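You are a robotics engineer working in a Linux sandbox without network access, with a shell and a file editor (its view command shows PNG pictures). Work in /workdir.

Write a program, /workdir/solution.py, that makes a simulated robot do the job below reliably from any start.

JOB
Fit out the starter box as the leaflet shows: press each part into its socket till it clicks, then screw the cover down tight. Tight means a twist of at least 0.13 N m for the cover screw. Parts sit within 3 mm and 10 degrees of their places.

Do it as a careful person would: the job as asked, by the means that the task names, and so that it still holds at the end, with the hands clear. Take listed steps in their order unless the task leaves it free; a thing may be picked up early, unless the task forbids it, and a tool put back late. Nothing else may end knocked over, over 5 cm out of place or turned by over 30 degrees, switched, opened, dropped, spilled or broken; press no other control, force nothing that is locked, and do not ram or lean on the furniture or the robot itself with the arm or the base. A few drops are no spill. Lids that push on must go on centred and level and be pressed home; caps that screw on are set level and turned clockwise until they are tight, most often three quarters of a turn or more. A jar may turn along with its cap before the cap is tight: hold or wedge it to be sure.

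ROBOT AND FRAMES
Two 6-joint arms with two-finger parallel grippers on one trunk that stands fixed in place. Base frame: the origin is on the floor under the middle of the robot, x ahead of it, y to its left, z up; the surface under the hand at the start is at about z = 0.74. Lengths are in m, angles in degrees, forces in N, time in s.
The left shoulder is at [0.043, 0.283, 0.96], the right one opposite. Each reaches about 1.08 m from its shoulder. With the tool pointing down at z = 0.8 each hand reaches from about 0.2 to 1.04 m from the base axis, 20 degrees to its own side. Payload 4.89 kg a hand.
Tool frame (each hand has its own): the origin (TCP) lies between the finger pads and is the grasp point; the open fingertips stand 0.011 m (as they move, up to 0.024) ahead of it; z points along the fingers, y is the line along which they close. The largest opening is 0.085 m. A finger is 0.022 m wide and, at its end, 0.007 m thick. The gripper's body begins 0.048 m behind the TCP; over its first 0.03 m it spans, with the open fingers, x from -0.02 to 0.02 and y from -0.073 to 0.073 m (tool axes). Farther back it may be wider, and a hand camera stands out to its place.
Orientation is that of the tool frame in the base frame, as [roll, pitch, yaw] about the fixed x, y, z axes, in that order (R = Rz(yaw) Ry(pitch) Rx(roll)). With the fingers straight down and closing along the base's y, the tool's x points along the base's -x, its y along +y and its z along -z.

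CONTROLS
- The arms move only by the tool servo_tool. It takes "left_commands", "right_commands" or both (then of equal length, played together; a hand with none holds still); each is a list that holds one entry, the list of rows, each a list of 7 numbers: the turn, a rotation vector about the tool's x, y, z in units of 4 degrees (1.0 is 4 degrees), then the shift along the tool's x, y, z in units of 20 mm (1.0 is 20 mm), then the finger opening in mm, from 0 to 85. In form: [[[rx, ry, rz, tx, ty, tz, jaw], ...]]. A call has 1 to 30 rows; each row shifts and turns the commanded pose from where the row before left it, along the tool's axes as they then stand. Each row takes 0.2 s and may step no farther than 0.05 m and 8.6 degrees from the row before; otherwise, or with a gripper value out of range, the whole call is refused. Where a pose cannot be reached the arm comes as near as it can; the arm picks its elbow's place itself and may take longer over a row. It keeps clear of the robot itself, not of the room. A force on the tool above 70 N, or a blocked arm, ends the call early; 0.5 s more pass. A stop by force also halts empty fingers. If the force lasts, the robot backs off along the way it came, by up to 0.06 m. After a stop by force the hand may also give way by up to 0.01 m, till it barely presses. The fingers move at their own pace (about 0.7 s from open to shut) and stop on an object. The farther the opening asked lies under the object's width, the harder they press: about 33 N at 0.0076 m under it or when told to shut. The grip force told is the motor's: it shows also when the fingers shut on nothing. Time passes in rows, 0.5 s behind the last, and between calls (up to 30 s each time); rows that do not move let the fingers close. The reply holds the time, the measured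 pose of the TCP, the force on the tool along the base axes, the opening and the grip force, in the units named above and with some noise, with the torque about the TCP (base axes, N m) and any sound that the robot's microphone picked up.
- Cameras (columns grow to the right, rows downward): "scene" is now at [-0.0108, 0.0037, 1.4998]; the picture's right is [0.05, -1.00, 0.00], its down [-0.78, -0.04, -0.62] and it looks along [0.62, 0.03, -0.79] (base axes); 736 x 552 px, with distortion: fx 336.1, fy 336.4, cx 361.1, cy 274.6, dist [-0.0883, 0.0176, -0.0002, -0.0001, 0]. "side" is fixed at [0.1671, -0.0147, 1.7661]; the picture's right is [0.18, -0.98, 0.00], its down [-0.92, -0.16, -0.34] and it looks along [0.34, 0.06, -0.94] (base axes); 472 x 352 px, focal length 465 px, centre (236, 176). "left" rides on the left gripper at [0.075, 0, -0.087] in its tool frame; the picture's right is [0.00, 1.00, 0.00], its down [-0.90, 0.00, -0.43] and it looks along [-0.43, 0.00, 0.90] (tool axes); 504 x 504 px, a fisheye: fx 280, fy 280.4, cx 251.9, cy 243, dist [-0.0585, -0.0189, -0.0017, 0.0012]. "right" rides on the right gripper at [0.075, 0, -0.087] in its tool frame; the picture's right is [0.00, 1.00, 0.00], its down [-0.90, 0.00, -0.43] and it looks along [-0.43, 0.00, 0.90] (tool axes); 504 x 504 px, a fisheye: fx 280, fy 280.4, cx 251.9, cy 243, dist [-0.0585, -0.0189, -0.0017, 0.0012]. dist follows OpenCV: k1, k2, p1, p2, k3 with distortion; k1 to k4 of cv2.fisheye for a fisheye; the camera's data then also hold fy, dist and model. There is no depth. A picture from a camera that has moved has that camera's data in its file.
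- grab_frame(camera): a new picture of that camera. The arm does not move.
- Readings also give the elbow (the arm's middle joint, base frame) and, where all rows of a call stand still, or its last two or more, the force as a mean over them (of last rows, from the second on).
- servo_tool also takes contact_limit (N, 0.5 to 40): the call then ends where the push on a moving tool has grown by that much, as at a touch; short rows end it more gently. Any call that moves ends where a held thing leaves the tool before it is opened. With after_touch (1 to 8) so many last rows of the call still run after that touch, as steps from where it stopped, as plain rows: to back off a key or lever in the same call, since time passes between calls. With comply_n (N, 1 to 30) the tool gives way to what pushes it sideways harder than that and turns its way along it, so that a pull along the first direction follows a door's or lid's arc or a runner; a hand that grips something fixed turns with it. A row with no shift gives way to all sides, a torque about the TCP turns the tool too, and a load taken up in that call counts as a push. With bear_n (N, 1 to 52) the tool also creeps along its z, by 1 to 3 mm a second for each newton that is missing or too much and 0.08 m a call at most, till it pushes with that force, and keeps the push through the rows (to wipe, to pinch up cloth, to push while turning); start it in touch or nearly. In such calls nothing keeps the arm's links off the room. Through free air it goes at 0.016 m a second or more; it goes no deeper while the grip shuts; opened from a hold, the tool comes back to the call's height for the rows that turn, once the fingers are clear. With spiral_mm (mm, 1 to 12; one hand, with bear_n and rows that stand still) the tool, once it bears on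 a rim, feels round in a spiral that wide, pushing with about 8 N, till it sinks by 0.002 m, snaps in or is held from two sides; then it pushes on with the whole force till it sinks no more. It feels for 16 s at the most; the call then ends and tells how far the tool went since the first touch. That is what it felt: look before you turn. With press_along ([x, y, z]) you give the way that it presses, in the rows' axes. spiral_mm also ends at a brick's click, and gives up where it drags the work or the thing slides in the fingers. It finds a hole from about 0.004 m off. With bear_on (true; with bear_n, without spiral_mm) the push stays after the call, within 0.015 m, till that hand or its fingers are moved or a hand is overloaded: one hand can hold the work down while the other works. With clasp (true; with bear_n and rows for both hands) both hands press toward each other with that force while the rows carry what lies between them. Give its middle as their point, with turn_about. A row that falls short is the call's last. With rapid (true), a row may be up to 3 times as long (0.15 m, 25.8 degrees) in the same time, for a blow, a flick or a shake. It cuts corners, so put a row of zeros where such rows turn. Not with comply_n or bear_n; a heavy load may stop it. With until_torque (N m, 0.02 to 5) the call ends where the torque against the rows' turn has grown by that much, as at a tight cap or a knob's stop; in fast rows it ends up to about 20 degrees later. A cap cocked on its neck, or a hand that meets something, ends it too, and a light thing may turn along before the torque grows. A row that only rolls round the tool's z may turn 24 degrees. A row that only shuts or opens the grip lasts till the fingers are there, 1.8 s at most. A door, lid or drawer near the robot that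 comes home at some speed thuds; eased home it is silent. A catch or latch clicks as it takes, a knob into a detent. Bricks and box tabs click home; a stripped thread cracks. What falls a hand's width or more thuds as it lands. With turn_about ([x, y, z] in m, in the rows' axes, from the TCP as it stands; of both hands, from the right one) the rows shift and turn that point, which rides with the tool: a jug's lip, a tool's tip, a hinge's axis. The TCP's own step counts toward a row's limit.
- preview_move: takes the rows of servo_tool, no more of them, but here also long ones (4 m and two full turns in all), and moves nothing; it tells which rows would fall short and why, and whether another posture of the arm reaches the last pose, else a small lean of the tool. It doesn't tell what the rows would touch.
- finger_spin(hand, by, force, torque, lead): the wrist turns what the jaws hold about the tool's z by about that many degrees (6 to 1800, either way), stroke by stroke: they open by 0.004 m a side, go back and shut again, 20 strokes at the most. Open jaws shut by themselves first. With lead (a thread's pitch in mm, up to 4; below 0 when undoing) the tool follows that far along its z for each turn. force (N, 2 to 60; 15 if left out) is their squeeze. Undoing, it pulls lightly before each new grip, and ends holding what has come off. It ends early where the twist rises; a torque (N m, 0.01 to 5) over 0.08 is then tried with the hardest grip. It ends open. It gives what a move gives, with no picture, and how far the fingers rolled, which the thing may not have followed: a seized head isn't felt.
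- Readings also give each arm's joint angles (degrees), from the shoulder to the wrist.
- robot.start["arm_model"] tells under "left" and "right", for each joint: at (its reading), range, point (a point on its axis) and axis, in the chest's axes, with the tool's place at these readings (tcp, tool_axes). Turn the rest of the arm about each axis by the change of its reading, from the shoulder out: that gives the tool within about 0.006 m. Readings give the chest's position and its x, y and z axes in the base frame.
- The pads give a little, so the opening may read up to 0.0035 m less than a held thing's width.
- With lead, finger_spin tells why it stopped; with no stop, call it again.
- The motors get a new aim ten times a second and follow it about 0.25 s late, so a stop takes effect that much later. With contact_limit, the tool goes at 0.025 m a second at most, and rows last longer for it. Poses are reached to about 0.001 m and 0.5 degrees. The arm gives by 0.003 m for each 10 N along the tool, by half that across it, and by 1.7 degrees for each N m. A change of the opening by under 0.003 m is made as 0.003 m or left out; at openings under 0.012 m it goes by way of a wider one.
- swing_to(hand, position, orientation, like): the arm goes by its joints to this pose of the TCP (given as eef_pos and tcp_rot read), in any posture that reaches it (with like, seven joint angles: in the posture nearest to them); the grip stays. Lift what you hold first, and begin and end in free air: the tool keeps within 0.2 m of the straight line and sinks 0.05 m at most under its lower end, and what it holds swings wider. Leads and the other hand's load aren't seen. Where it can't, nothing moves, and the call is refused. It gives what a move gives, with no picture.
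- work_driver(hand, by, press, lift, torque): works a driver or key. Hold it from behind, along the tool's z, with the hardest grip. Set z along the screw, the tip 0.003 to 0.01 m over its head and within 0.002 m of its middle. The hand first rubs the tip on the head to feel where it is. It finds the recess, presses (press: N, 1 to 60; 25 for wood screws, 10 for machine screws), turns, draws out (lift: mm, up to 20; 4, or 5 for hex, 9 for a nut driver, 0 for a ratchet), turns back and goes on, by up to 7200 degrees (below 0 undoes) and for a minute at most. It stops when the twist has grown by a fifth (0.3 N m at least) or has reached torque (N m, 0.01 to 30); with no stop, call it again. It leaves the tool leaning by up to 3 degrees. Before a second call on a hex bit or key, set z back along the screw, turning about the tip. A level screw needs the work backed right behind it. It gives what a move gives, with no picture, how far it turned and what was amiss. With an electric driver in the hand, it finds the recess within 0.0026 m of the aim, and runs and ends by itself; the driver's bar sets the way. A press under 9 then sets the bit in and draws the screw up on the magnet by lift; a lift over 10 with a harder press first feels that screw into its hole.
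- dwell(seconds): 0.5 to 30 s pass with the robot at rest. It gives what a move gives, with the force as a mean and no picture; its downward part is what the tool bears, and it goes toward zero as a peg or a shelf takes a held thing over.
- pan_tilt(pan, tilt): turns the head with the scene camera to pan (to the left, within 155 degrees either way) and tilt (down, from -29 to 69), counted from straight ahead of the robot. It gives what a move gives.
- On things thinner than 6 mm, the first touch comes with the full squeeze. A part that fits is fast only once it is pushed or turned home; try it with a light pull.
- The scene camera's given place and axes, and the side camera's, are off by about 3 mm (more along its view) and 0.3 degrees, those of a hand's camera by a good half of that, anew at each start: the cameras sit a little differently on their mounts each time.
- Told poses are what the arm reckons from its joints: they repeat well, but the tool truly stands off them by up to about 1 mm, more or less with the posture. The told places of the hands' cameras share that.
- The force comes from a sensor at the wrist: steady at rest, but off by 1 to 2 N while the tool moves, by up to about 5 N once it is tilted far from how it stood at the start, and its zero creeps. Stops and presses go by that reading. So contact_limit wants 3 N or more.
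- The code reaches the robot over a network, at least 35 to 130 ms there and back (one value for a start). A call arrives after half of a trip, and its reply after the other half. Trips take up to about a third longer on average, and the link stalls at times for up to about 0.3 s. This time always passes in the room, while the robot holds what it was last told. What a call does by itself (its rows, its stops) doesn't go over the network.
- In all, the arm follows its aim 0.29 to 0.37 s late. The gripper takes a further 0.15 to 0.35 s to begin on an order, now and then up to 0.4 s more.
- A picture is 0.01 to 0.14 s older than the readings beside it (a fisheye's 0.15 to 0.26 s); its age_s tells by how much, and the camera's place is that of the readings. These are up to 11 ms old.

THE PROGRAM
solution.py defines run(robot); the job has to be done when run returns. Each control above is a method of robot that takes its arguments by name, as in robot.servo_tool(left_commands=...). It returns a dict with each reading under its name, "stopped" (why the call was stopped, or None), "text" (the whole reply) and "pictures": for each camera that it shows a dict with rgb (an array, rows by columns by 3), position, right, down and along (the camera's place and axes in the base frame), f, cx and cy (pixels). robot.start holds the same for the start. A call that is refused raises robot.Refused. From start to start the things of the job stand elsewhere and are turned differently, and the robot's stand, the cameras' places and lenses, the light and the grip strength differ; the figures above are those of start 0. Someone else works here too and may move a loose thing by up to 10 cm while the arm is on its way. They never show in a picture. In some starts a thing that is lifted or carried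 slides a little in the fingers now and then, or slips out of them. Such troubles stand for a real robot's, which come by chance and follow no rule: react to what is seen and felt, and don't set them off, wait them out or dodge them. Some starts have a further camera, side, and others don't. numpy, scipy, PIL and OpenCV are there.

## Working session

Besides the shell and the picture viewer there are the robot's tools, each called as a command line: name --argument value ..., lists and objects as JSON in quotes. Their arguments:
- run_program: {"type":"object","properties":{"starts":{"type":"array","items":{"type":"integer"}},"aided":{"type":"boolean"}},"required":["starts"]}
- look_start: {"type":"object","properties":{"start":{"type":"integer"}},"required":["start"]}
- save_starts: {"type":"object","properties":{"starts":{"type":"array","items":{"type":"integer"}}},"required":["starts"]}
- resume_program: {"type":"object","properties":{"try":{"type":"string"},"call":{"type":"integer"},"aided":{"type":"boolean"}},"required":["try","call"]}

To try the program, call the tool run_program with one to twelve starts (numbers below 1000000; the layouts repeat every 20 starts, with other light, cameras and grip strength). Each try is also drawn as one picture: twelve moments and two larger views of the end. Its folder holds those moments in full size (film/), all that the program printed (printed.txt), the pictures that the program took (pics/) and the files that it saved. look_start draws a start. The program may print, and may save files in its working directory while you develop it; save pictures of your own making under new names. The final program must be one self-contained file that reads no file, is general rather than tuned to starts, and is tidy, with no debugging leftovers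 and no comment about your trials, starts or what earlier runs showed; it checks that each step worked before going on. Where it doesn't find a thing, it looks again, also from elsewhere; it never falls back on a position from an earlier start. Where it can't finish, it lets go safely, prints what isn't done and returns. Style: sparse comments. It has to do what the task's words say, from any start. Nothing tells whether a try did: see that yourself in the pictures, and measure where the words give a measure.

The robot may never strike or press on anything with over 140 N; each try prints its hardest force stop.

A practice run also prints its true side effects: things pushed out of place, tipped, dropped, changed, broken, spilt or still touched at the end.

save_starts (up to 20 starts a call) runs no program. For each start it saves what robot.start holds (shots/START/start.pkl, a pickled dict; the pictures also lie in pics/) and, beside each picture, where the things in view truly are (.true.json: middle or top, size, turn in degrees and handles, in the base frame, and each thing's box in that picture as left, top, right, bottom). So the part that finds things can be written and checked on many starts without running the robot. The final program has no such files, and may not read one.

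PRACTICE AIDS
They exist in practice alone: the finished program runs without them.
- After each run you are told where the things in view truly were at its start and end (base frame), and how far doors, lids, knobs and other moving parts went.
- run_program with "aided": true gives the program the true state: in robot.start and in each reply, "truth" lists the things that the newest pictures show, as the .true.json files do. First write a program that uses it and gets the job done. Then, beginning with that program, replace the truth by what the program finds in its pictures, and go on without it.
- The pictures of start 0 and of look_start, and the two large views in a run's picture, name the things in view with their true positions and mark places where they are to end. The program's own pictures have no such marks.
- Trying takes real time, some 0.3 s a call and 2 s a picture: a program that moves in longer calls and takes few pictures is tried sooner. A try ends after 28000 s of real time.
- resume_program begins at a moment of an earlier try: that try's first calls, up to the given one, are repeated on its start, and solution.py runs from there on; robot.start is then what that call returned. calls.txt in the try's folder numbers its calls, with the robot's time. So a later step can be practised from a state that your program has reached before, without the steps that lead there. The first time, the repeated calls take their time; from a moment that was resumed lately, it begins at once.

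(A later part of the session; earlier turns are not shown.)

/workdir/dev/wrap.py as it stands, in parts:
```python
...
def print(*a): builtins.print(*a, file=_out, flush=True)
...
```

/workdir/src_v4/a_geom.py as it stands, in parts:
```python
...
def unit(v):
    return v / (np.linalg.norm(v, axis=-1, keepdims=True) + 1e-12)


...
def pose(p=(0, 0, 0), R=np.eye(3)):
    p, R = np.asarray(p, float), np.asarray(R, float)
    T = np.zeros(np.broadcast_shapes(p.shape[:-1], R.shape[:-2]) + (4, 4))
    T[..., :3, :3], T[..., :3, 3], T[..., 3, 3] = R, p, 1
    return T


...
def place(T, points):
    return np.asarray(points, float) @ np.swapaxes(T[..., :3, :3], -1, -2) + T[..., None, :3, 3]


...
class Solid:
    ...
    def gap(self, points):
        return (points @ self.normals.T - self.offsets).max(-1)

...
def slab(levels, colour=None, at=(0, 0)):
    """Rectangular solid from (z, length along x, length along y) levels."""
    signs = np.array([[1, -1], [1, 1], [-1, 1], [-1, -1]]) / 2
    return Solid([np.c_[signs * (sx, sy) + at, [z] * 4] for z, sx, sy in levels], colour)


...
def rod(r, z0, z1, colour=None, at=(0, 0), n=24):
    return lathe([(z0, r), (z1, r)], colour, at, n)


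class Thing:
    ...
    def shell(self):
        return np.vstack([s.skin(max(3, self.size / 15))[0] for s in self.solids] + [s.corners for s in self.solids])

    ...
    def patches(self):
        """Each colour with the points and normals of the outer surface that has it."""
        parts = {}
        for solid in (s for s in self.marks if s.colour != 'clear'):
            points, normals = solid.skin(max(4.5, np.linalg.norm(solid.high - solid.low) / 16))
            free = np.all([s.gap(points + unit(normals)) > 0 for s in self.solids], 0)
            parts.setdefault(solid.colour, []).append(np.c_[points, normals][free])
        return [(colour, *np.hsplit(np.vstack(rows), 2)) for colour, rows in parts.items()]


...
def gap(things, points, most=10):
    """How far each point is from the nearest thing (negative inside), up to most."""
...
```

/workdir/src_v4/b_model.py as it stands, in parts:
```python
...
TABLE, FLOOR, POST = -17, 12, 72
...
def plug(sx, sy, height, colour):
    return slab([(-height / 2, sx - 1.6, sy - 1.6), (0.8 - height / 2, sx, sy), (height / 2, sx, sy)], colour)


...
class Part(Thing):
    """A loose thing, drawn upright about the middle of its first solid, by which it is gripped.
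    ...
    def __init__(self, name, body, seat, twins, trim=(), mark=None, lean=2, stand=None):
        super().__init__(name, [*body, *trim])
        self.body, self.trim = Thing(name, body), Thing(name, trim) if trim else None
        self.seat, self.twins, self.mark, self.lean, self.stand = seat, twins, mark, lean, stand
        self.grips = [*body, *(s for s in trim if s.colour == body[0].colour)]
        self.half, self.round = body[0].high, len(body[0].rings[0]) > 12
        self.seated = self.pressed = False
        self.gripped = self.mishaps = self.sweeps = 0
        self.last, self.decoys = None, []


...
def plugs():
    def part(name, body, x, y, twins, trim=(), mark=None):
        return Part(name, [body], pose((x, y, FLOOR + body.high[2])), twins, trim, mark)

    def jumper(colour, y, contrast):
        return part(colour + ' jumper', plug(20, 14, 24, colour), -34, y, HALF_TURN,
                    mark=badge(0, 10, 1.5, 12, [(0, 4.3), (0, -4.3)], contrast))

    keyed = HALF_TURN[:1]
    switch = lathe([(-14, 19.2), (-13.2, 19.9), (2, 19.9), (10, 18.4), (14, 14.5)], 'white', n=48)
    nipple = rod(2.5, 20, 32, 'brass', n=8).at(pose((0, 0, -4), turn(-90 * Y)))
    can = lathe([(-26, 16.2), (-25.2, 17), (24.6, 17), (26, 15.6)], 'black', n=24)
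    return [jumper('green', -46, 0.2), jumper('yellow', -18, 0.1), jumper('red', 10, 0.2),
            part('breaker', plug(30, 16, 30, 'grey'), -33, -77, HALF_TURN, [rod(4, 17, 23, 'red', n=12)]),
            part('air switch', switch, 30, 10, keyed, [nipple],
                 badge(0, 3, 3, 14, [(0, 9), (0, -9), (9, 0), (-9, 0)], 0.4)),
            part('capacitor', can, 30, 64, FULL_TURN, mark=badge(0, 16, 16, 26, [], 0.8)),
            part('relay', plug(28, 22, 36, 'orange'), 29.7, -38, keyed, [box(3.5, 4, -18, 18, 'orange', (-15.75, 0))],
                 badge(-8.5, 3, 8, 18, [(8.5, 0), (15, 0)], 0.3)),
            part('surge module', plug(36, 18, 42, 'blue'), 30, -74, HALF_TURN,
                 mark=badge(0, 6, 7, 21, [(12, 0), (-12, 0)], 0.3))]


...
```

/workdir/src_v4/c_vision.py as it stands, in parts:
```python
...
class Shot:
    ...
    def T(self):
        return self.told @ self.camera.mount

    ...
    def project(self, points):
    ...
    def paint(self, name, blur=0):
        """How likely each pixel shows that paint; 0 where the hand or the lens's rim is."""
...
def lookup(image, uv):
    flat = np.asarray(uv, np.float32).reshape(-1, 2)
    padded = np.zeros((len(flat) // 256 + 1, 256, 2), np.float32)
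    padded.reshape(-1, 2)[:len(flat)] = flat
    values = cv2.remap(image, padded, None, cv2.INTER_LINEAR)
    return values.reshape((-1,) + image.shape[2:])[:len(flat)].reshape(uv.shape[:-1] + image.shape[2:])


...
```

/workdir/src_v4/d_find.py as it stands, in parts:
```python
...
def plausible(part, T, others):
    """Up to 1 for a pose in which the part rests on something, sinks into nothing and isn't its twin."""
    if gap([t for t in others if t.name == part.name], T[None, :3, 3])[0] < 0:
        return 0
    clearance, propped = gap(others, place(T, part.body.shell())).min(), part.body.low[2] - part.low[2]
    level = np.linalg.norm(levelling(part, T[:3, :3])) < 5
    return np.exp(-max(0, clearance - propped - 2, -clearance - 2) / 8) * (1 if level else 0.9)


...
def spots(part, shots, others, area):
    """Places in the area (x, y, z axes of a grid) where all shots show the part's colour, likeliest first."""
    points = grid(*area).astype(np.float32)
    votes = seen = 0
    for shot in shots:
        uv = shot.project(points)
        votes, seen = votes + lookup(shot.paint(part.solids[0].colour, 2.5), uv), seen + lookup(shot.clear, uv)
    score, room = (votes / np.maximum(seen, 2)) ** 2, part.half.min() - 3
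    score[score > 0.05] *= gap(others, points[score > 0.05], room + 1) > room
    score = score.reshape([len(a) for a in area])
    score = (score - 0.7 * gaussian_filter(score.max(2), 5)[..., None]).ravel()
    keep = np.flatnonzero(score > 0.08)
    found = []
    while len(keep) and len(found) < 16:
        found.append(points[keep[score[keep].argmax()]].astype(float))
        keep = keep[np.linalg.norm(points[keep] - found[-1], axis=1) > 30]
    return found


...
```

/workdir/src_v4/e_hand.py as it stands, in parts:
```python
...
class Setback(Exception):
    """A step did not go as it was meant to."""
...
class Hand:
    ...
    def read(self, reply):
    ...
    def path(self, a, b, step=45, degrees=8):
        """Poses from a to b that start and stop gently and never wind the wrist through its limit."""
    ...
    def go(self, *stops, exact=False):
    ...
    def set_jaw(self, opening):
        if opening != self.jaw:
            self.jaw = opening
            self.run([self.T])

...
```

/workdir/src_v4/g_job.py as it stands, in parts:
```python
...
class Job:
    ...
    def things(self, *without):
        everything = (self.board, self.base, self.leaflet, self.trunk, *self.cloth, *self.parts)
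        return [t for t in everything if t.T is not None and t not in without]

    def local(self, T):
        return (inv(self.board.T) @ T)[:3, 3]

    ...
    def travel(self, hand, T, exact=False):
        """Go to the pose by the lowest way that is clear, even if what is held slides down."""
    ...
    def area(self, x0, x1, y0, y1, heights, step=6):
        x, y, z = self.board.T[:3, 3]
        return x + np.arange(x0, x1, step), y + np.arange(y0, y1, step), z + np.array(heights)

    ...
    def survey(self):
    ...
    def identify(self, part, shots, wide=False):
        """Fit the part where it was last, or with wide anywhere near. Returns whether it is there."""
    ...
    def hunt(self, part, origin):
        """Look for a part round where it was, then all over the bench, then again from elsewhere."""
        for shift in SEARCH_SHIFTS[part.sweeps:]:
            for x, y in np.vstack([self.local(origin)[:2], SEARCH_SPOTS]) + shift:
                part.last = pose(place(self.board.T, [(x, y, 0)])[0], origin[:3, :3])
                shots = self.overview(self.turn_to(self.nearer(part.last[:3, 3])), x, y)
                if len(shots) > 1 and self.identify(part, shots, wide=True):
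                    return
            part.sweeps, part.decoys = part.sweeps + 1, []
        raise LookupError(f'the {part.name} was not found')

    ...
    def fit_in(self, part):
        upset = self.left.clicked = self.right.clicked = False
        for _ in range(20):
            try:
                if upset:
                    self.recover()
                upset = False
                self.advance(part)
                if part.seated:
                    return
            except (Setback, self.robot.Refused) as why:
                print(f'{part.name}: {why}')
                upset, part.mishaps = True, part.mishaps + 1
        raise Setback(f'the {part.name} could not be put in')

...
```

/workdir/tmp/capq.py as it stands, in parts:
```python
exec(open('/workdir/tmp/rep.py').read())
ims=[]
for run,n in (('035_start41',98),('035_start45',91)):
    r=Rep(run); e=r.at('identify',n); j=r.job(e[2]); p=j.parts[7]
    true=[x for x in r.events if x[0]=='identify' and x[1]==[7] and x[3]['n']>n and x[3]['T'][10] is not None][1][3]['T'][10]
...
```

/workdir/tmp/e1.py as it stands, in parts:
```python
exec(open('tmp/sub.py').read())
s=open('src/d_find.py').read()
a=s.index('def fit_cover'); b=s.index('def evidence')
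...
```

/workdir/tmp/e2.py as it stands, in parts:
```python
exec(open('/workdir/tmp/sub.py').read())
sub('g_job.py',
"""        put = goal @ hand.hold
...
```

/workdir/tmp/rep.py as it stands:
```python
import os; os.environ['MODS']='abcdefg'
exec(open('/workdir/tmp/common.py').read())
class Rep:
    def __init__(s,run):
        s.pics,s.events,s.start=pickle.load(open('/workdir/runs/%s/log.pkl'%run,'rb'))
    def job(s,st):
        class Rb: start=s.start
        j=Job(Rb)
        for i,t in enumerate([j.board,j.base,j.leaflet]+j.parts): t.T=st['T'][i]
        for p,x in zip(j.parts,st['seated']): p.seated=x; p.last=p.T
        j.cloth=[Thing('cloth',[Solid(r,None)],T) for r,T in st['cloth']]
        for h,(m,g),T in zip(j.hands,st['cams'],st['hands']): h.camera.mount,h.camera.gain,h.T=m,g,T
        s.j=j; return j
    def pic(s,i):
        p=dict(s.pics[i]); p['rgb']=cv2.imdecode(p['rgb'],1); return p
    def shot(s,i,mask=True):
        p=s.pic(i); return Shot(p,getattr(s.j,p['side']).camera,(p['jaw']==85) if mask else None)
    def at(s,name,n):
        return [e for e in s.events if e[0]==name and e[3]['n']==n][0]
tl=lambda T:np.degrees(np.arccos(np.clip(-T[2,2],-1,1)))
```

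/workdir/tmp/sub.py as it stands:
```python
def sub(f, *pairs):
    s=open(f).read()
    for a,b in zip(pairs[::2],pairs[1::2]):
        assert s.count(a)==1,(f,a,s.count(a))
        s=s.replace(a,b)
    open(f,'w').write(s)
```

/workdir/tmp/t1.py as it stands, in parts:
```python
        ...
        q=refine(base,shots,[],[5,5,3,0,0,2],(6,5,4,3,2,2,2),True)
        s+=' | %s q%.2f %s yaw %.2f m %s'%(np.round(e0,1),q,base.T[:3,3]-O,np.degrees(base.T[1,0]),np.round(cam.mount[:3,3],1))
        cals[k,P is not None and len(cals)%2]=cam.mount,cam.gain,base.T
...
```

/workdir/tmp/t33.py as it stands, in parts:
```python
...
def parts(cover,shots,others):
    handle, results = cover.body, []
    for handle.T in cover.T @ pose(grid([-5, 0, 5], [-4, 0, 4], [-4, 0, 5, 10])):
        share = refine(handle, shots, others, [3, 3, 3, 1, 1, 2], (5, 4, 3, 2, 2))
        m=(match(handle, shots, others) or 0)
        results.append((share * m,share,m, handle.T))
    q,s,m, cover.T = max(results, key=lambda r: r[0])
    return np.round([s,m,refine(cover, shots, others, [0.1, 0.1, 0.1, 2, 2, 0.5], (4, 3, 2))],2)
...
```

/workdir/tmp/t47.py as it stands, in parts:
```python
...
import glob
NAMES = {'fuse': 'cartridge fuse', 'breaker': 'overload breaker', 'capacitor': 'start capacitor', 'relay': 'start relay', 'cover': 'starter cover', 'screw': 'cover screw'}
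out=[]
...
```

View /workdir/tmp/a.png

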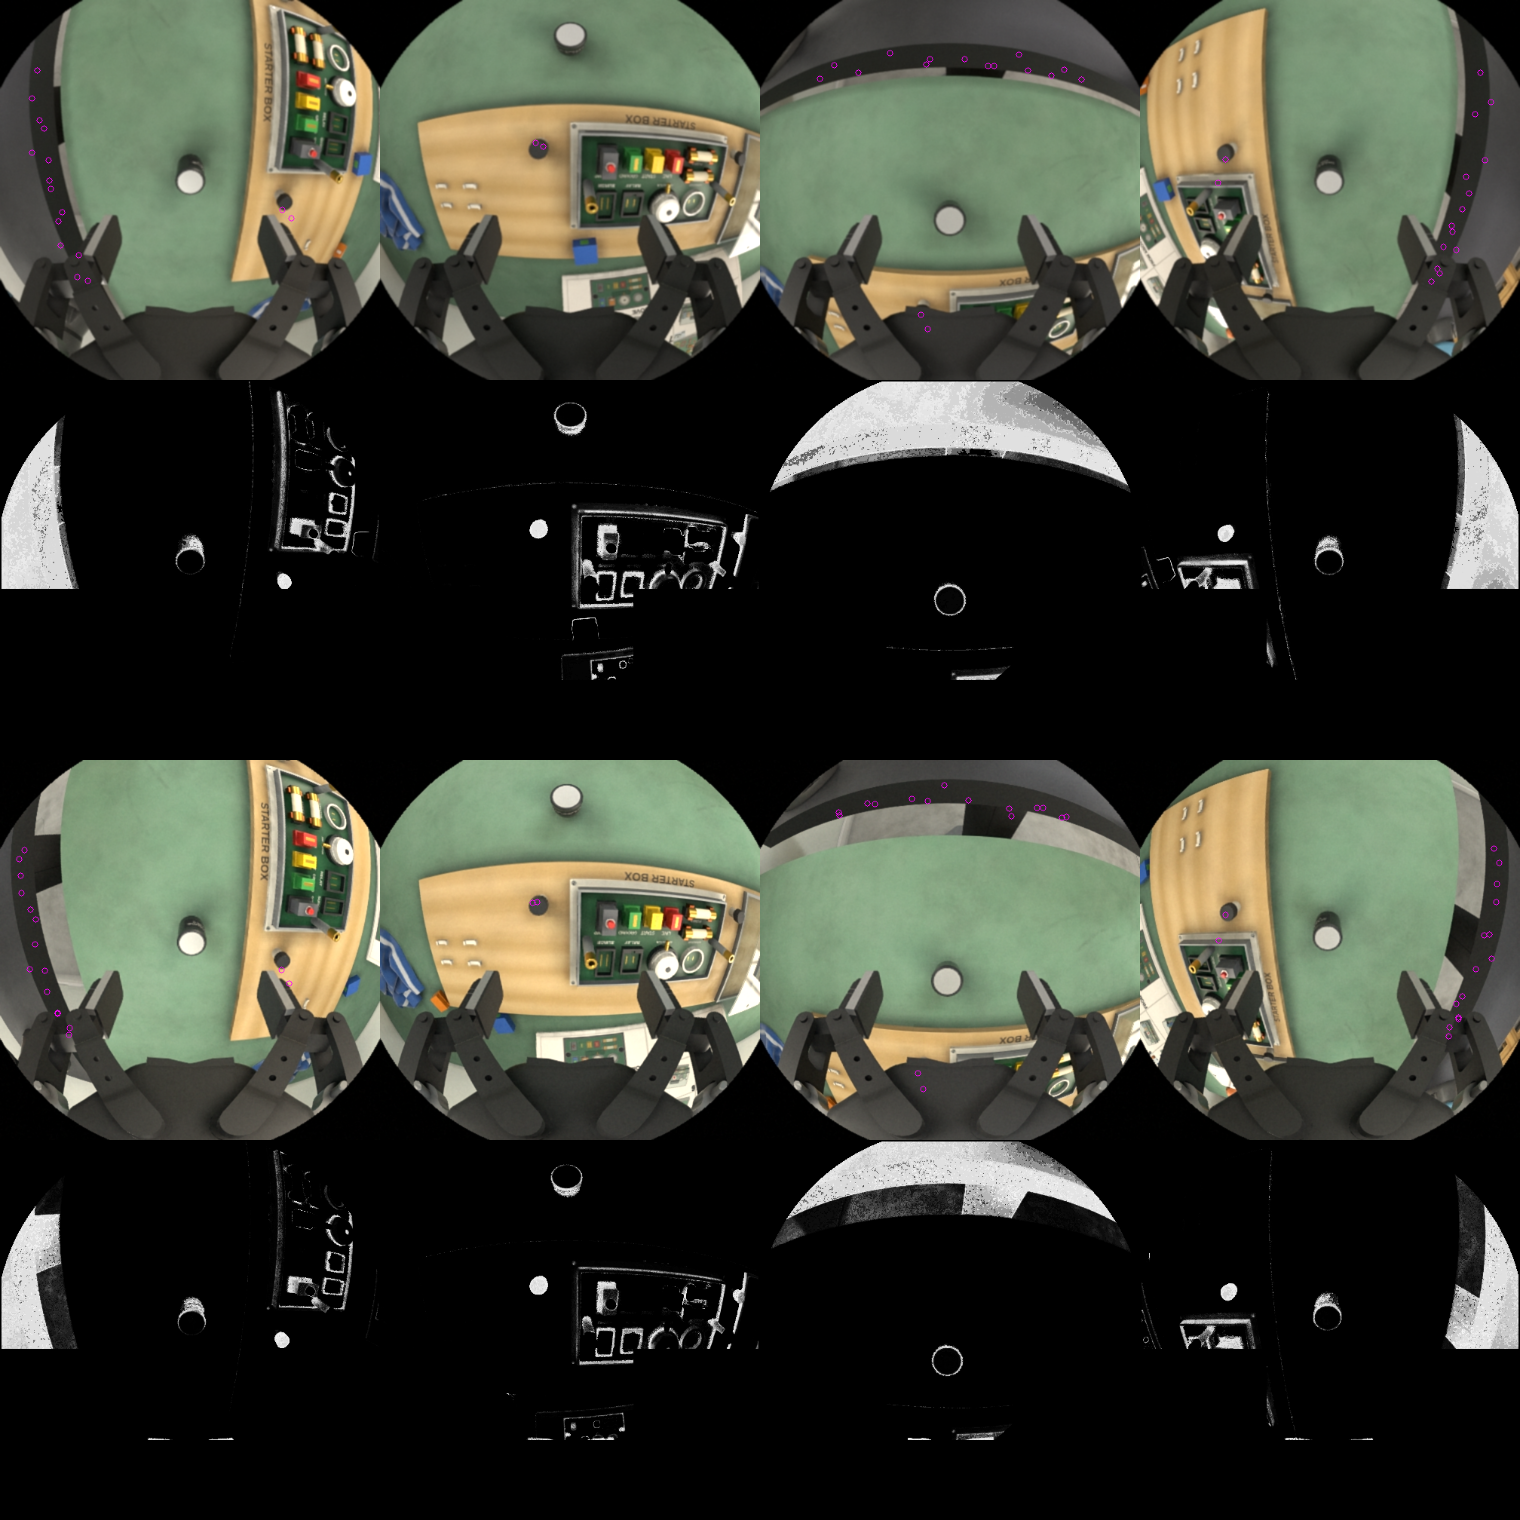

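```bash
cd /workdir && cat tmp/sub.py; cat > tmp/capall.py <<'E'
import os,sys,glob
src=sys.argv[1]
exec(open('/workdir/tmp/rep.py').read().replace("open('/workdir/tmp/common.py').read()","open('/workdir/tmp/common.py').read().replace('/workdir/src','/workdir/'+src)"))
qs=[]
_f=fit
def fit(*a):
    q=_f(*a); qs.append(q); return q
for d in sorted(glob.glob('/workdir/runs/03[345]_start*')):
    run=os.path.basename(d); r=Rep(run); line=run
    for e in r.events:
        if e[0]=='identify' and e[1]==[7]:
            n=e[3]['n']; j=r.job(e[2]); p=j.parts[7]
            tr=[t for k in range(n-4,n) for t in r.pics[k]['truth'] or [] if t['name']=='start capacitor']
            if not tr: continue
            c=np.array(tr[-1]['centre'])*1000; wide=p.T is None
            if wide: p.last=pose(c+[10,10,0])
            qs.clear(); ok=j.identify(p,[r.shot(i) for i in range(n-4,n)],wide)
            line+=' | %s q%.2f'%('W' if wide else 'n',max(qs,default=0))+(' e%.1f t%.0f/%s'%(np.linalg.norm(p.T[:3,3]-c),np.degrees(np.arccos(p.T[2,2].clip(-1,1))),tr[-1]['tilt']) if ok else ' FAIL')
    print(line,flush=True)
E
cd src && python - <<'E'
import sys; sys.path.insert(0,'/workdir/tmp')
from sub import sub
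sub('a_geom.py', "s.gap(points + unit(normals)) > 0", "s.gap(points + 0.03 * unit(normals)) > 0")
sub('b_model.py', "return Part(name, [body], pose((x, y, FLOOR + body.high[2])), twins, trim, mark)", "return Part(name, body, pose((x, y, FLOOR + body[0].high[2])), twins, trim, mark)",
    "part(colour + ' jumper', plug(20, 14, 24, colour), -34", "part(colour + ' jumper', plug(20, 14, 24, colour), -34",
    "    return slab([(-height / 2, sx - 1.6, sy - 1.6), (0.8 - height / 2, sx, sy), (height / 2, sx, sy)], colour)", "    return [slab([(-height / 2, sx - 1.6, sy - 1.6), (0.8 - height / 2, sx, sy), (height / 2, sx, sy)], colour)]",
    "part('air switch', switch, 30", "part('air switch', [switch], 30",
    "part('capacitor', can, 30", "part('capacitor', [can, ends], 30",
    "(26, 15.6)], 'black', n=24)\n", "(26, 15.6)], 'black', n=24)\n    ends = rod(15, -26.05, 26.05, n=12)\n")
sub('d_find.py', "    score[score > 0.05] *= gap(others, points[score > 0.05], room + 1) > room\n", "    clearance = gap(others, points[score > 0.05], part.size)\n    score[score > 0.05] *= (clearance > room) & (clearance < part.size)\n")
E
cd .. && diff -r src src_v4; (OMP_NUM_THREADS=1 python tmp/capall.py src_v4 > tmp/old.txt 2>&1 &  OMP_NUM_THREADS=1 python tmp/capall.py src > tmp/new.txt 2>&1; wait); paste -d'\n' tmp/old.txt tmp/new.txt
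```

```text
def sub(f, *pairs):
    s=open(f).read()
    for a,b in zip(pairs[::2],pairs[1::2]):
        assert s.count(a)==1,(f,a,s.count(a))
        s=s.replace(a,b)
    open(f,'w').write(s)
diff -r src/a_geom.py src_v4/a_geom.py
169c169
<             free = np.all([s.gap(points + 0.03 * unit(normals)) > 0 for s in self.solids], 0)
---
>             free = np.all([s.gap(points + unit(normals)) > 0 for s in self.solids], 0)
diff -r src/b_model.py src_v4/b_model.py
53c53
<     return [slab([(-height / 2, sx - 1.6, sy - 1.6), (0.8 - height / 2, sx, sy), (height / 2, sx, sy)], colour)]
---
>     return slab([(-height / 2, sx - 1.6, sy - 1.6), (0.8 - height / 2, sx, sy), (height / 2, sx, sy)], colour)
94c94
<         return Part(name, body, pose((x, y, FLOOR + body[0].high[2])), twins, trim, mark)
---
>         return Part(name, [body], pose((x, y, FLOOR + body.high[2])), twins, trim, mark)
104d103
<     ends = rod(15, -26.05, 26.05, n=12)
107c106
<             part('air switch', [switch], 30, 10, keyed, [nipple],
---
>             part('air switch', switch, 30, 10, keyed, [nipple],
109c108
<             part('capacitor', [can, ends], 30, 64, FULL_TURN, mark=badge(0, 16, 16, 26, [], 0.8)),
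---
>             part('capacitor', can, 30, 64, FULL_TURN, mark=badge(0, 16, 16, 26, [], 0.8)),
diff -r src/d_find.py src_v4/d_find.py
63,64c63
<     clearance = gap(others, points[score > 0.05], part.size)
<     score[score > 0.05] *= (clearance > room) & (clearance < part.size)
---
>     score[score > 0.05] *= gap(others, points[score > 0.05], room + 1) > room
033_start29 | n q0.40 e0.5 t90/90 | n q0.34 e1.0 t0/0
033_start29 | n q0.43 e0.5 t90/90 | n q0.40 e1.0 t0/0
033_start30 | n q0.45 e0.7 t90/90 | n q0.40 e0.8 t0/0
033_start30 | n q0.48 e0.7 t90/90 | n q0.49 e0.8 t0/0
033_start31 | n q0.53 e1.1 t90/90 | n q0.41 e1.9 t0/0
033_start31 | n q0.55 e1.1 t90/90 | n q0.48 e1.9 t0/0
033_start32 | n q0.53 e0.8 t0/0
033_start32 | n q0.60 e0.8 t0/0
033_start35 | n q0.47 e1.0 t90/90 | W q0.56 e0.4 t90/90 | n q0.53 e0.8 t90/90 | n q0.33 e1.0 t0/0
033_start35 | n q0.52 e1.0 t90/90 | W q0.56 e0.4 t90/90 | n q0.54 e0.8 t90/90 | n q0.39 e1.0 t0/0
034_start36 | n q0.54 e0.8 t90/90 | n q0.38 e0.8 t0/0
034_start36 | n q0.55 e0.8 t90/90 | n q0.48 e0.8 t0/0
034_start37 | n q0.51 e1.1 t90/90 | n q0.37 e1.0 t0/0
034_start37 | n q0.52 e1.1 t90/90 | n q0.43 e1.0 t0/0
034_start38 | n q0.50 e1.1 t90/90 | n q0.34 e0.5 t0/0
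034_start38 | n q0.50 e1.1 t90/90 | n q0.39 e0.5 t0/0
034_start39 | n q0.45 e1.0 t90/90 | n q0.45 e1.1 t90/90 | n q0.37 e0.7 t0/0
034_start39 | n q0.45 e1.0 t90/90 | n q0.47 e1.1 t90/90 | n q0.43 e0.7 t0/0
034_start40 | n q0.39 e0.7 t90/90 | n q0.34 e0.4 t0/0
034_start40 | n q0.39 e0.7 t90/90 | n q0.41 e0.4 t0/0
035_start41 | n q0.52 e1.3 t90/90 | n q0.36 e1.1 t0/0 | W q0.29 FAIL | W q0.45 e160.0 t112/0 | n q0.38 e0.7 t0/0
035_start41 | n q0.52 e1.3 t90/90 | n q0.42 e1.1 t0/0 | W q0.30 e171.1 t90/0 | W q0.49 e1.0 t0/0 | n q0.44 e0.7 t0/0
035_start42 | n q0.44 e1.5 t90/90 | n q0.32 e1.1 t0/0
035_start42 | n q0.46 e1.5 t90/90 | n q0.37 e1.1 t0/0
035_start43 | n q0.45 e0.4 t90/90 | n q0.39 e0.6 t0/0
035_start43 | n q0.47 e0.4 t90/90 | n q0.49 e0.7 t0/0
035_start44 | n q0.51 e0.4 t90/90 | n q0.32 e1.3 t0/0
035_start44 | n q0.51 e0.4 t90/90 | n q0.37 e1.3 t0/0
035_start45 | n q0.54 e0.3 t90/90 | W q0.21 FAIL | W q0.41 e1.3 t0/0 | n q0.41 e1.0 t0/0
035_start45 | n q0.52 e0.3 t90/90 | W q0.55 e1.0 t0/0 | W q0.54 e1.3 t0/0 | n q0.47 e1.0 t0/0
```

```bash
cd /workdir && cat > tmp/edge.py <<'E'
exec(open('/workdir/tmp/rep.py').read())
for run,n in (('035_start41',98),('035_start45',91)):
    r=Rep(run); e=r.at('identify',n); j=r.job(e[2]); p=j.parts[7]
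    shots=[r.shot(i) for i in range(n-4,n)]
    s=shots[2]; print(run,j.board.T[:3,3])
    for y in (-300,-120,60):
        xs=np.arange(-480,-200,2.); P=place(j.board.T,np.c_[xs,xs*0+y,xs*0+TABLE])
        v=lookup(s.paint('table',1),s.project(P)); print('  edge at y',y,xs[np.argmax(v>0.5)])
    others=j.things(p)
    sp=spots(p,shots,others,j.area(-165-190,-165+190,-110-190,-110+190,range(-9,100,9)))
    for q in sp: print('  ',j.local(pose(q)), '%.2f'%fit(p,shots,others,q), j.local(p.T))
E
python tmp/edge.py
```

```text
035_start41 [544.57  45.42 756.43]
  edge at y -300 -362.0
  edge at y -120 -378.0
  edge at y 60 -362.0
   [-324.86 -126.35   90.  ] 0.13 [-327.44 -160.97  100.56]
   [ -54.83 -156.06   45.  ] 0.06 [ -48.37 -144.29   29.43]
   [-325.03   23.65   81.  ] 0.26 [-328.69   -8.87   81.83]
   [-324.99   -6.35   99.  ] 0.13 [-327.11  -18.9   101.49]
   [-324.93  -60.35   99.  ] 0.12 [-325.31  -61.25  104.35]
   [-324.82 -168.35   99.  ] 0.14 [-325.44 -188.69  123.58]
   [-318.75 -228.35   90.  ] 0.14 [-325.68 -217.91  103.61]
   [-324.72 -258.35   81.  ] 0.11 [-328.05 -225.66   99.62]
   [-324.9   -96.35   99.  ] 0.12 [-327.18  -78.64  100.93]
   [-324.78 -198.35   81.  ] 0.12 [-326.17 -217.04  102.61]
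   [-324.91  -78.35   72.  ] 0.12 [-328.55  -73.14   98.77]
   [-324.84 -144.35   63.  ] 0.13 [-328.93 -157.18   98.24]
   [-324.96  -36.35   72.  ] 0.13 [-327.96  -46.23  100.14]
   [-324.88 -108.35   63.  ] 0.19 [-334.57 -114.77   70.35]
   [-54.9  -90.06  63.  ] 0.18 [-55.12 -75.83  69.4 ]
   [  5.07 -65.99  72.  ] 0.23 [ -5.63 -70.55  62.73]
035_start45 [595.48  -4.56 756.61]
  edge at y -300 -362.0
  edge at y -120 -364.0
  edge at y 60 -364.0
   [ -55.27 -155.9    45.  ] 0.10 [ -52.38 -141.53   27.67]
   [-355.07  -41.38    9.  ] 0.09 [-379.52  -50.35   64.28]
   [-55.16 -89.9   63.  ] 0.18 [-54.21 -75.83  69.71]
   [-157.22 -125.73   -0.  ] 0.53 [-171.02 -123.09    9.54]
   [-355.15  -83.38    9.  ] 0.07 [-367.94  -96.77   60.06]
   [-73.1  -59.87  72.  ] 0.10 [-57.08 -73.66  78.25]
   [-354.97   18.62    9.  ] 0.14 [-367.8    13.86   37.25]
   [  4.92 -48.01  36.  ] 0.19 [ 10.8  -52.06  41.65]
   [ -1.02 -12.    45.  ] 0.15 [ -8.61 -21.77  39.24]
   [  4.89 -66.01  72.  ] 0.15 [ 14.86 -79.35  40.75]
   [-12.87  72.02  45.  ] 0.00 [ 14.86 -79.35  40.75]
   [-355.27 -155.38    9.  ] 0.06 [-368.59 -125.99   62.33]
```

```bash
cd /workdir/src && python - <<'E'
import sys; sys.path.insert(0,'/workdir/tmp')
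from sub import sub
sub('d_find.py', """    clearance = gap(others, points[score > 0.05], part.size)
    score[score > 0.05] *= (clearance > room) & (clearance < part.size)
""", """    here, below = (gap(others, points[score > 0.05] - depth * Z, room + 1) for depth in (0, part.size + part.propped))
    score[score > 0.05] *= (here > room) & (below < room)
""",
"""    clearance, propped = gap(others, place(T, part.body.shell())).min(), part.body.low[2] - part.low[2]
""","""    clearance = gap(others, place(T, part.body.shell())).min()
""",
"clearance - propped - 2","clearance - part.propped - 2")
sub('b_model.py', """        self.seated = self.pressed = False
""","""        self.propped = self.body.low[2] - self.low[2]
        self.seated = self.pressed = False
""")
E
cd ..; cat tmp/mk.sh tmp/cap.py; grep -n "propped" src/*.py
```

```text
# mk.sh RUN EVENT N STOP DROPINDEX FRACTION
cd /workdir; python tmp/hook.py $1 $2 $3 $4; echo "Job.inspect = lambda j: None" >> tmp/h.py; python tmp/drop.py $5 $6; bash build.sh tmp/h.py
SEARCH_SHIFTS = SEARCH_SHIFTS[:1]
_adv = Job.advance; _N = [0]
def adv(j, p):
    _N[0] += 1
    if _N[0] > 7: raise LookupError('cap')
    _adv(j, p)
Job.advance = adv
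src/b_model.py:81:        self.propped = self.body.low[2] - self.low[2]
src/d_find.py:29:    return np.exp(-max(0, clearance - part.propped - 2, -clearance - 2) / 8) * (1 if level else 0.9)
src/d_find.py:63:    here, below = (gap(others, points[score > 0.05] - depth * Z, room + 1) for depth in (0, part.size + part.propped))
```

```bash
cd /workdir; cat tmp/hook.py tmp/drop.py; grep -E "survey|capacitor" runs/035_start41/log.txt | cut -c1-200 | head; for d in runs/03[345]_start*; do grep survey $d/log.txt | cut -c1-150; done
```

```text
# usage: hook.py RUN EVENT N  -> tmp/h.py restores the job's state after that event
exec(open('/workdir/tmp/rep.py').read())
import base64
r=Rep(sys.argv[1]); st=r.at(sys.argv[2],int(sys.argv[3]))[3]
blob=base64.b64encode(pickle.dumps((st,{k:r.start[k] for k in('arm_model','chest position')}))).decode()
open('/workdir/tmp/h.py','w').write('''
import base64
_ST, _S0 = pickle.loads(base64.b64decode(%r))
def _survey(j):
    LOG['job'] = j; st = _ST
    for i,t in enumerate([j.board,j.base,j.leaflet]+j.parts): t.T=st['T'][i]
    for p,x in zip(j.parts,st['seated']): p.seated=x; p.last=p.T
    j.cloth=[Thing('cloth',[Solid(r,None)],T) for r,T in st['cloth']]
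    for h,(m,g) in zip(j.hands,st['cams']): h.camera.mount,h.camera.gain=m,g; h.jaw=min(85,h.width)
Job.survey = _survey
_fit_in = Job.fit_in
STOP = %s
def fit_in(j, part):
    if not part.seated and j.parts.index(part) <= STOP: _fit_in(j, part)
Job.fit_in = fit_in
_run2 = run
def run(robot):
    for k, v in _S0.items(): robot.start.setdefault(k, v)
    _run2(robot)
''' % (blob, sys.argv[4]))
# usage: drop.py INDEX FRACTION  (appends to tmp/h.py)
import sys
open('/workdir/tmp/h.py','a').write('''
_go_run = Hand.run
DROP = [%s, %s, False]
def drop_run(self, poses, **o):
    j = LOG['job']
    if not DROP[2] and self.held is j.parts[DROP[0]] and np.linalg.norm((poses[-1] - self.T)[:2, 3]) > 40:
        DROP[2] = True
        d = np.array([np.linalg.norm((T - self.T)[:2, 3]) for T in poses]); k = np.argmax(d >= DROP[1] * d[-1])
        _go_run(self, list(poses[:k + 1]))
        print('DROP at', j.local(self.held.T))
        part, self.held = self.held, None
        self.set_jaw(50); self.set_jaw(0)
        part.last, part.T = part.T, None
        raise Setback('it slipped out of the fingers')
    _go_run(self, poses, **o)
Hand.run = drop_run
''' % tuple(sys.argv[1:3]))
  t156 #20 survey lost [] cloth [array([  83.1, -518.2,  -17. ])] (99s)
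  t980 #88 identify capacitor n4 True q0.52 ev0.84 [ 107.7 -247.2   16.8] up[-0.7 -0.7 -0. ] err[-0.   1.1 -0.8] tilt 90/90 (1s)
  t1035 #93 identify capacitor n4 True q0.36 ev4.34 [-175.1 -120.2    8.8] up[-0.  0.  1.] err[-0.7  0.4 -0.8] tilt 0/0 (1s)
capacitor: it slipped out of the fingers
  t1082 #98 identify capacitor n4 False q0.11 ev0.00 none (11s)
  t1115 #102 identify capacitor n4 True q0.13 ev3.99 [-175.2 -119.7   10.5] up[-0. -0.  1.] err[ 0.3 -0.1  0.9] tilt 0/0 (16s)
  t1150 #106 identify capacitor n4 True q0.40 ev4.21 [-175.3 -119.7    8.9] up[ 0. -0.  1.] err[ 0.2 -0.1 -0.7] tilt 0/0 (2s)
  t181 #20 survey lost [] cloth [array([  81.7, -518.6,  -17. ])] (112s)
  t179 #20 survey lost [] cloth [array([  81.7, -518. ,  -17. ])] (137s)
  t177 #20 survey lost ['cover'] cloth [array([  82.3, -529. ,  -17. ])] (118s)
  t179 #20 survey lost [] cloth [array([  82.3, -520.2,  -17. ])] (120s)
  t178 #20 survey lost [] cloth [array([  82., -519.,  -17.])] (117s)
  t164 #20 survey lost [] cloth [array([  82.8, -518.8,  -17. ])] (92s)
  t161 #20 survey lost [] cloth [array([  82.2, -519.9,  -17. ])] (90s)
  t166 #20 survey lost [] cloth [array([  78., -512.,  -17.])] (94s)
  t164 #20 survey lost [] cloth [array([  81.9, -519.5,  -17. ])] (90s)
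  t263 #28 survey lost [] cloth [array([  83.2, -518.3,  -17. ])] (161s)
  t156 #20 survey lost [] cloth [array([  83.1, -518.2,  -17. ])] (99s)
  t160 #20 survey lost [] cloth [array([  73.6, -526.6,  -17. ])] (110s)
  t160 #20 survey lost [] cloth [array([  81.8, -527.5,  -17. ])] (83s)
  t158 #20 survey lost [] cloth [array([  82.6, -528.5,  -17. ])] (88s)
  t157 #20 survey lost [] cloth [array([  83.7, -526.7,  -17. ])] (81s)
```

```bash
cd /workdir/src && python - <<'E'
import sys; sys.path.insert(0,'/workdir/tmp')
from sub import sub
sub('g_job.py', """            part.sweeps, part.decoys = part.sweeps + 1, []
""", """            # It may lie on a cloth: higher than thought, and inside the cloth's rough outline.
            part.sweeps, part.propped, part.decoys, self.cloth = part.sweeps + 1, part.propped + 20, [], []
""", "        for _ in range(20):\n            try:", "        for _ in range(30):\n            try:")
E
cd /workdir; python tmp/hook.py 035_start41 survey 20 12
cat >> tmp/h.py <<'E'
DROPS = {2: (60, -480), 7: (130, -470), 9: (60, -540)}
_pick = Job.pick_up
def pick_up(j, hand, part, move):
    _pick(j, hand, part, move)
    at = DROPS.pop(j.parts.index(part), None)
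    if at:
        T = hand.T.copy(); T[:3, 3] += place(j.board.T, [(*at, 55)])[0] - part.T[:3, 3]
        j.travel(hand, T); print('DROP at', j.local(part.T))
        hand.held = None; hand.set_jaw(60); hand.set_jaw(0)
        part.last, part.T = part.T, None
        raise Setback('it slipped out of the fingers')
Job.pick_up = pick_up
def work(j):
    j.survey(); cloth = j.cloth
    for h in j.hands: h.go(h.home)
    for i in list(DROPS):
        j.cloth = cloth
        try: j.fit_in(j.parts[i])
        except Exception: print(traceback.format_exc()[-600:])
Job.work = work
SEARCH_SHIFTS = SEARCH_SHIFTS[:3]
E
bash build.sh tmp/h.py
```

```text
1743 solution.py
```

run_program --starts '[41]' --aided true

```text
start 41: the program ran to its end; ended at 3537 s after 1304 calls; force stops 0; side effects: shop towel was pushed out of place; picture: runs/040_start41/film.png
truly, at the start (base frame, m): starter cover middle [0.57, 0.29, 0.798], turned 0.0 degrees; start capacitor middle [0.652, -0.206, 0.774], turned 87.0 degrees; air switch middle [0.646, -0.341, 0.755], turned 68.0 degrees; start relay middle [0.704, -0.262, 0.761], turned 0.0 degrees; surge module middle [0.665, -0.051, 0.766], turned 18.0 degrees; overload breaker middle [0.578, -0.342, 0.748], turned 165.0 degrees; red jumper middle [0.454, -0.157, 0.764], turned -156.0 degrees; yellow jumper middle [0.424, -0.113, 0.747], turned -137.0 degrees; green jumper middle [0.396, -0.206, 0.75], turned 17.0 degrees; cartridge fuse middle [0.57, -0.217, 0.768], turned 0.0 degrees; cartridge fuse middle [0.57, -0.271, 0.768], turned 0.0 degrees; cover screw middle [0.498, 0.192, 0.772], turned -90.0 degrees; cover screw middle [0.498, -0.11, 0.772], turned -90.0 degrees; starter base middle [0.545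, 0.045, 0.793], turned -90.0 degrees; starter kit board middle [0.57, 0.045, 0.755], turned -90.0 degrees; starter box leaflet middle [0.83, 0.127, 0.873], turned -85.0 degrees
truly, at the end (base frame, m): starter cover middle [0.57, 0.29, 0.798], turned 0.0 degrees; start capacitor middle [0.575, 0.109, 0.795], turned -82.0 degrees; air switch middle [0.646, -0.341, 0.755], turned 68.0 degrees; start relay middle [0.706, -0.262, 0.761], turned 0.0 degrees; surge module middle [0.579, -0.022, 0.805], turned 90.0 degrees; overload breaker middle [0.577, -0.341, 0.748], turned 154.0 degrees; red jumper middle [0.436, -0.104, 0.751], turned 89.0 degrees; yellow jumper middle [0.438, -0.087, 0.747], turned 152.0 degrees; green jumper middle [0.511, -0.001, 0.781], turned 90.0 degrees; cartridge fuse middle [0.57, -0.217, 0.768], turned 0.0 degrees; cartridge fuse middle [0.57, -0.269, 0.768], turned 0.0 degrees; cover screw middle [0.498, 0.192, 0.772], turned -90.0 degrees; cover screw middle [0.498, -0.11, 0.772], turned -90.0 degrees; crumpled work shirt middle [0.629, 0.532, 0.786], its own corners (two of the hem, then the upper outer ends) [[0.586, 0.433, 0.742], [0.605, 0.465, 0.741], [0.669, 0.435, 0.771], [0.655, 0.436, 0.744]], the middle of its top edge [0.65, 0.59, 0.819], 13% lying open
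seated --x----x-----
```

```bash
cd /workdir; grep -v "TOUCH" runs/040_start41/log.txt | cut -c1-165 | awk 'NR<=75'; wc -l runs/040_start41/log.txt
```

```text
  t25 #4 identify green jumper n4 True q0.70 ev1.46 [-149.4 -251.5   -6.6] up[-1. -0.  0.] err[-1.1  0.1 -0.2] tilt 90/90 (1s)
  t25 #4 choose w14 merit 21.1 tilt 30>60 up[0. 0. 1.] hold[0. 0. 0.] room 2.5 2.5 (1s)
  t42 #4 grip right w14.0 (0s)
DROP at [  59.2 -480.3   56.1]
green jumper: it slipped out of the fingers
  t70 #8 identify green jumper n4 False q0.07 ev0.00 none (1s)
  t91 #12 identify green jumper n4 True q0.34 ev-0.01 [-35.2 -46.   13.2] up[-0. -1.  0.] err[-107.7  421.5   16.6] tilt 90/104 (1s)
  t91 #12 identify green jumper n0 False q0.34 ev0.00 none (0s)
  t113 #16 identify green jumper n4 False q0.05 ev0.00 none (1s)
  t134 #20 identify green jumper n4 False q0.35 ev0.00 none (1s)
  t156 #24 identify green jumper n4 False q0.06 ev0.00 none (1s)
  t177 #28 identify green jumper n4 False q0.33 ev0.00 none (1s)
  t185 #30 identify green jumper n2 False q0.33 ev0.00 none (0s)
  t205 #34 identify green jumper n4 False q0.33 ev0.00 none (0s)
  t212 #36 identify green jumper n2 False q0.33 ev0.00 none (0s)
  t232 #40 identify green jumper n4 True q0.35 ev0.00 [-34.3 -46.   18.9] up[-0.   0.9 -0.5] err[-106.8  421.4   22.3] tilt 122/104 (1s)
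  t232 #40 identify green jumper n0 False q0.35 ev0.00 none (0s)
  t253 #44 identify green jumper n4 False q0.30 ev0.00 none (1s)
  t275 #48 identify green jumper n4 True q0.59 ev0.00 [  72.  -467.2   -4.2] up[-0.   1.  -0.3] err[-0.9  0.1 -0.7] tilt 106/104 (1s)
  t292 #52 identify green jumper n4 True q0.51 ev1.09 [  72.2 -467.5   -3.8] up[-0.   1.  -0.3] err[-0.7 -0.1 -0.4] tilt 105/104 (1s)
  t292 #52 choose w20 merit 14.7 tilt 1>15 up[0. 1. 0.] hold[0. 0. 0.] room 6.0 4.2 (1s)
  t310 #53 grip right w20.4 (0s)
  t350 #57 identify green jumper n4 True q0.69 ev1.84 [-174.4  -29.5   -9.9] up[-0.  1. -0.] err[-0.8  0.1 -0.5] tilt 90/90 (1s)
  t350 #57 choose w20 merit 21.6 tilt 45>45 up[0. 0. 1.] hold[0.  4.2 0. ] room 3.6 4.2 (1s)
  t368 #57 grip right w20.0 (0s)
      t377 r [-174.5  -50.    68.4] F[ 0.3 -0.6 -1.3] w0.0 | stopped in row 30 (right hand): the held thing left the tool | 
green jumper: it slipped out of the fingers
  t396 #61 identify green jumper n4 True q0.74 ev0.00 [-178.4   52.    -6.9] up[-1.  0.  0.] err[ 0.2  0.6 -0.5] tilt 90/90 (1s)
  t415 #65 identify green jumper n4 True q0.74 ev1.84 [-178.8   51.8   -6.8] up[-1.  0.  0.] err[-0.2  0.4 -0.4] tilt 90/90 (1s)
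  t415 #65 choose w14 merit 22.9 tilt 52>38 up[0. 0. 1.] hold[-3.3  0.  -0.6] room 4.7 4.7 (1s)
  t438 #66 grip right w14.0 (0s)
  t472 #70 identify green jumper n4 True q0.64 ev6.90 [-175.1  -29.8   -4.6] up[-0.  0.  1.] err[-0.6 -0.2 -0.2] tilt 0/0 (1s)
  t472 #70 choose w14 merit 13.2 tilt 0>0 up[0. 0. 1.] hold[0.  0.  1.5] room 6.0 4.5 (0s)
  t490 #71 grip right w14.0 (0s)
  t498 #72 follow_base [-0.  -0.3  0. ] tilt 0.0 | ['[-78.7 -46.4 115.6] up[0. 0. 1.] err[-0.2  0.1 -1. ] tilt 0/0'] (0s)
  t508 #72 bring_in high 1.4 (0s)
      t514 r [-33.9 -47.7  50.3] F[0.9 0.7 1.8] w14.0 | stopped in row 6 (right hand): it sank and bears again, or i | snap
  t516 #72 install SEATED (0s)
  t534 #76 identify capacitor n4 True q0.52 ev1.02 [ 107.6 -247.5   17.2] up[-0.7 -0.7 -0. ] err[-0.1  0.8 -0.4] tilt 90/90 (1s)
  t534 #76 choose w34 merit 22.5 tilt 45>45 up[0. 0. 1.] hold[ 3.6  3.9 -1.1] room 4.1 6.0 (2s)
  t554 #77 grip right w33.2 (0s)
DROP at [ 130.  -469.9   54.8]
capacitor: it slipped out of the fingers
  t582 #81 identify capacitor n4 False q0.04 ev0.00 none (3s)
  t606 #85 identify capacitor n4 False q0.06 ev0.00 none (12s)
  t639 #89 identify capacitor n4 False q0.12 ev0.00 none (8s)
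  t668 #93 identify capacitor n4 False q0.14 ev0.00 none (8s)
  t683 #95 identify capacitor n2 False q0.00 ev0.00 none (0s)
  t702 #99 identify capacitor n4 False q0.08 ev0.00 none (9s)
  t718 #101 identify capacitor n2 False q0.00 ev0.00 none (0s)
  t738 #105 identify capacitor n4 False q0.14 ev0.00 none (11s)
  t770 #109 identify capacitor n4 True q0.50 ev0.00 [ 129.4 -470.9    1.2] up[-1.  0.  0.] err[-0.6  1.3 -1.4] tilt 90/91 (1s)
  t786 #113 identify capacitor n4 True q0.42 ev0.35 [ 129.4 -471.2    2.5] up[-1.  0.  0.] err[-0.5  1.  -0.1] tilt 90/91 (1s)
  t786 #113 choose w34 merit 23.3 tilt 45>45 up[0. 0. 1.] hold[ 7.4 -0.2  1.1] room 4.3 6.0 (2s)
  t810 #114 grip right w34.0 (0s)
      t818 r [-156.5  -45.   104.2] F[ 1.3 -0.8 -0.1] w23.2 | stopped in row 30 (right hand): the held thing left the tool | 
capacitor: it slipped out of the fingers
  t836 #118 identify capacitor n4 True q0.60 ev0.00 [-209.9  -39.9    0.2] up[-1.   0.1 -0. ] err[-0.4  0.8 -0.4] tilt 90/90 (1s)
  t856 #122 identify capacitor n4 True q0.50 ev0.23 [-209.8  -40.3    0.6] up[0.9 0.4 0. ] err[-0.3  0.3  0. ] tilt 90/90 (1s)
  t856 #122 choose w52 merit 16.4 tilt 22>22 up[0.9 0.4 0. ] hold[2.1 2.1 0. ] room 6.0 6.0 (2s)
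  t880 #123 grip right w51.9 (0s)
  t914 #127 identify capacitor n4 True q0.50 ev1.64 [-174.7  -29.7    0. ] up[ 0.9  0.4 -0. ] err[-0.2  0.9 -0.6] tilt 90/90 (1s)
  t914 #127 choose w34 merit 23.0 tilt 60>30 up[0. 0. 1.] hold[-2.1 -0.8 -3.9] room 5.2 6.0 (2s)
  t934 #128 grip right w33.2 (0s)
  t972 #132 identify capacitor n4 True q0.50 ev4.76 [-176.   -29.4    8.8] up[-0.  0.  1.] err[-0.4  0.2 -0.8] tilt 0/0 (1s)
  t972 #132 choose w34 merit 15.0 tilt 0>0 up[0. 0. 1.] hold[-4.2  4.2 -9. ] room 6.0 4.8 (6s)
  t994 #133 grip right w34.0 (0s)
  t1012 #134 follow_base [-0.4 -0.1  0. ] tilt 0.0 | ['[ 18.8  20.3 132. ] up[-0.  0.  1.] err[ 0.4 -0.3 -0.6] tilt 0/0'] (0s)
  t1022 #134 bring_in high 8.1 (1s)
      t1026 r [27.9 56.6 53. ] F[0.4 0.5 2.1] w34.0 | stopped in row 6 (right hand): it sank and bears again, or i | snap
  t1029 #134 install SEATED (1s)
  t1047 #138 identify surge module n4 True q0.76 ev1.79 [120.  -95.9   9.1] up[ 0.  1. -0.] err[-0.5  0.4 -0.5] tilt 90/90 (1s)
  t1047 #138 choose w36 merit 14.9 tilt 8>8 up[0. 1. 0.] hold[ 0.  -3.  -0.4] room 4.7 4.6 (1s)
  t1070 #139 grip right w36.0 (0s)
DROP at [  59.8 -539.9   54. ]
227 runs/040_start41/log.txt
```

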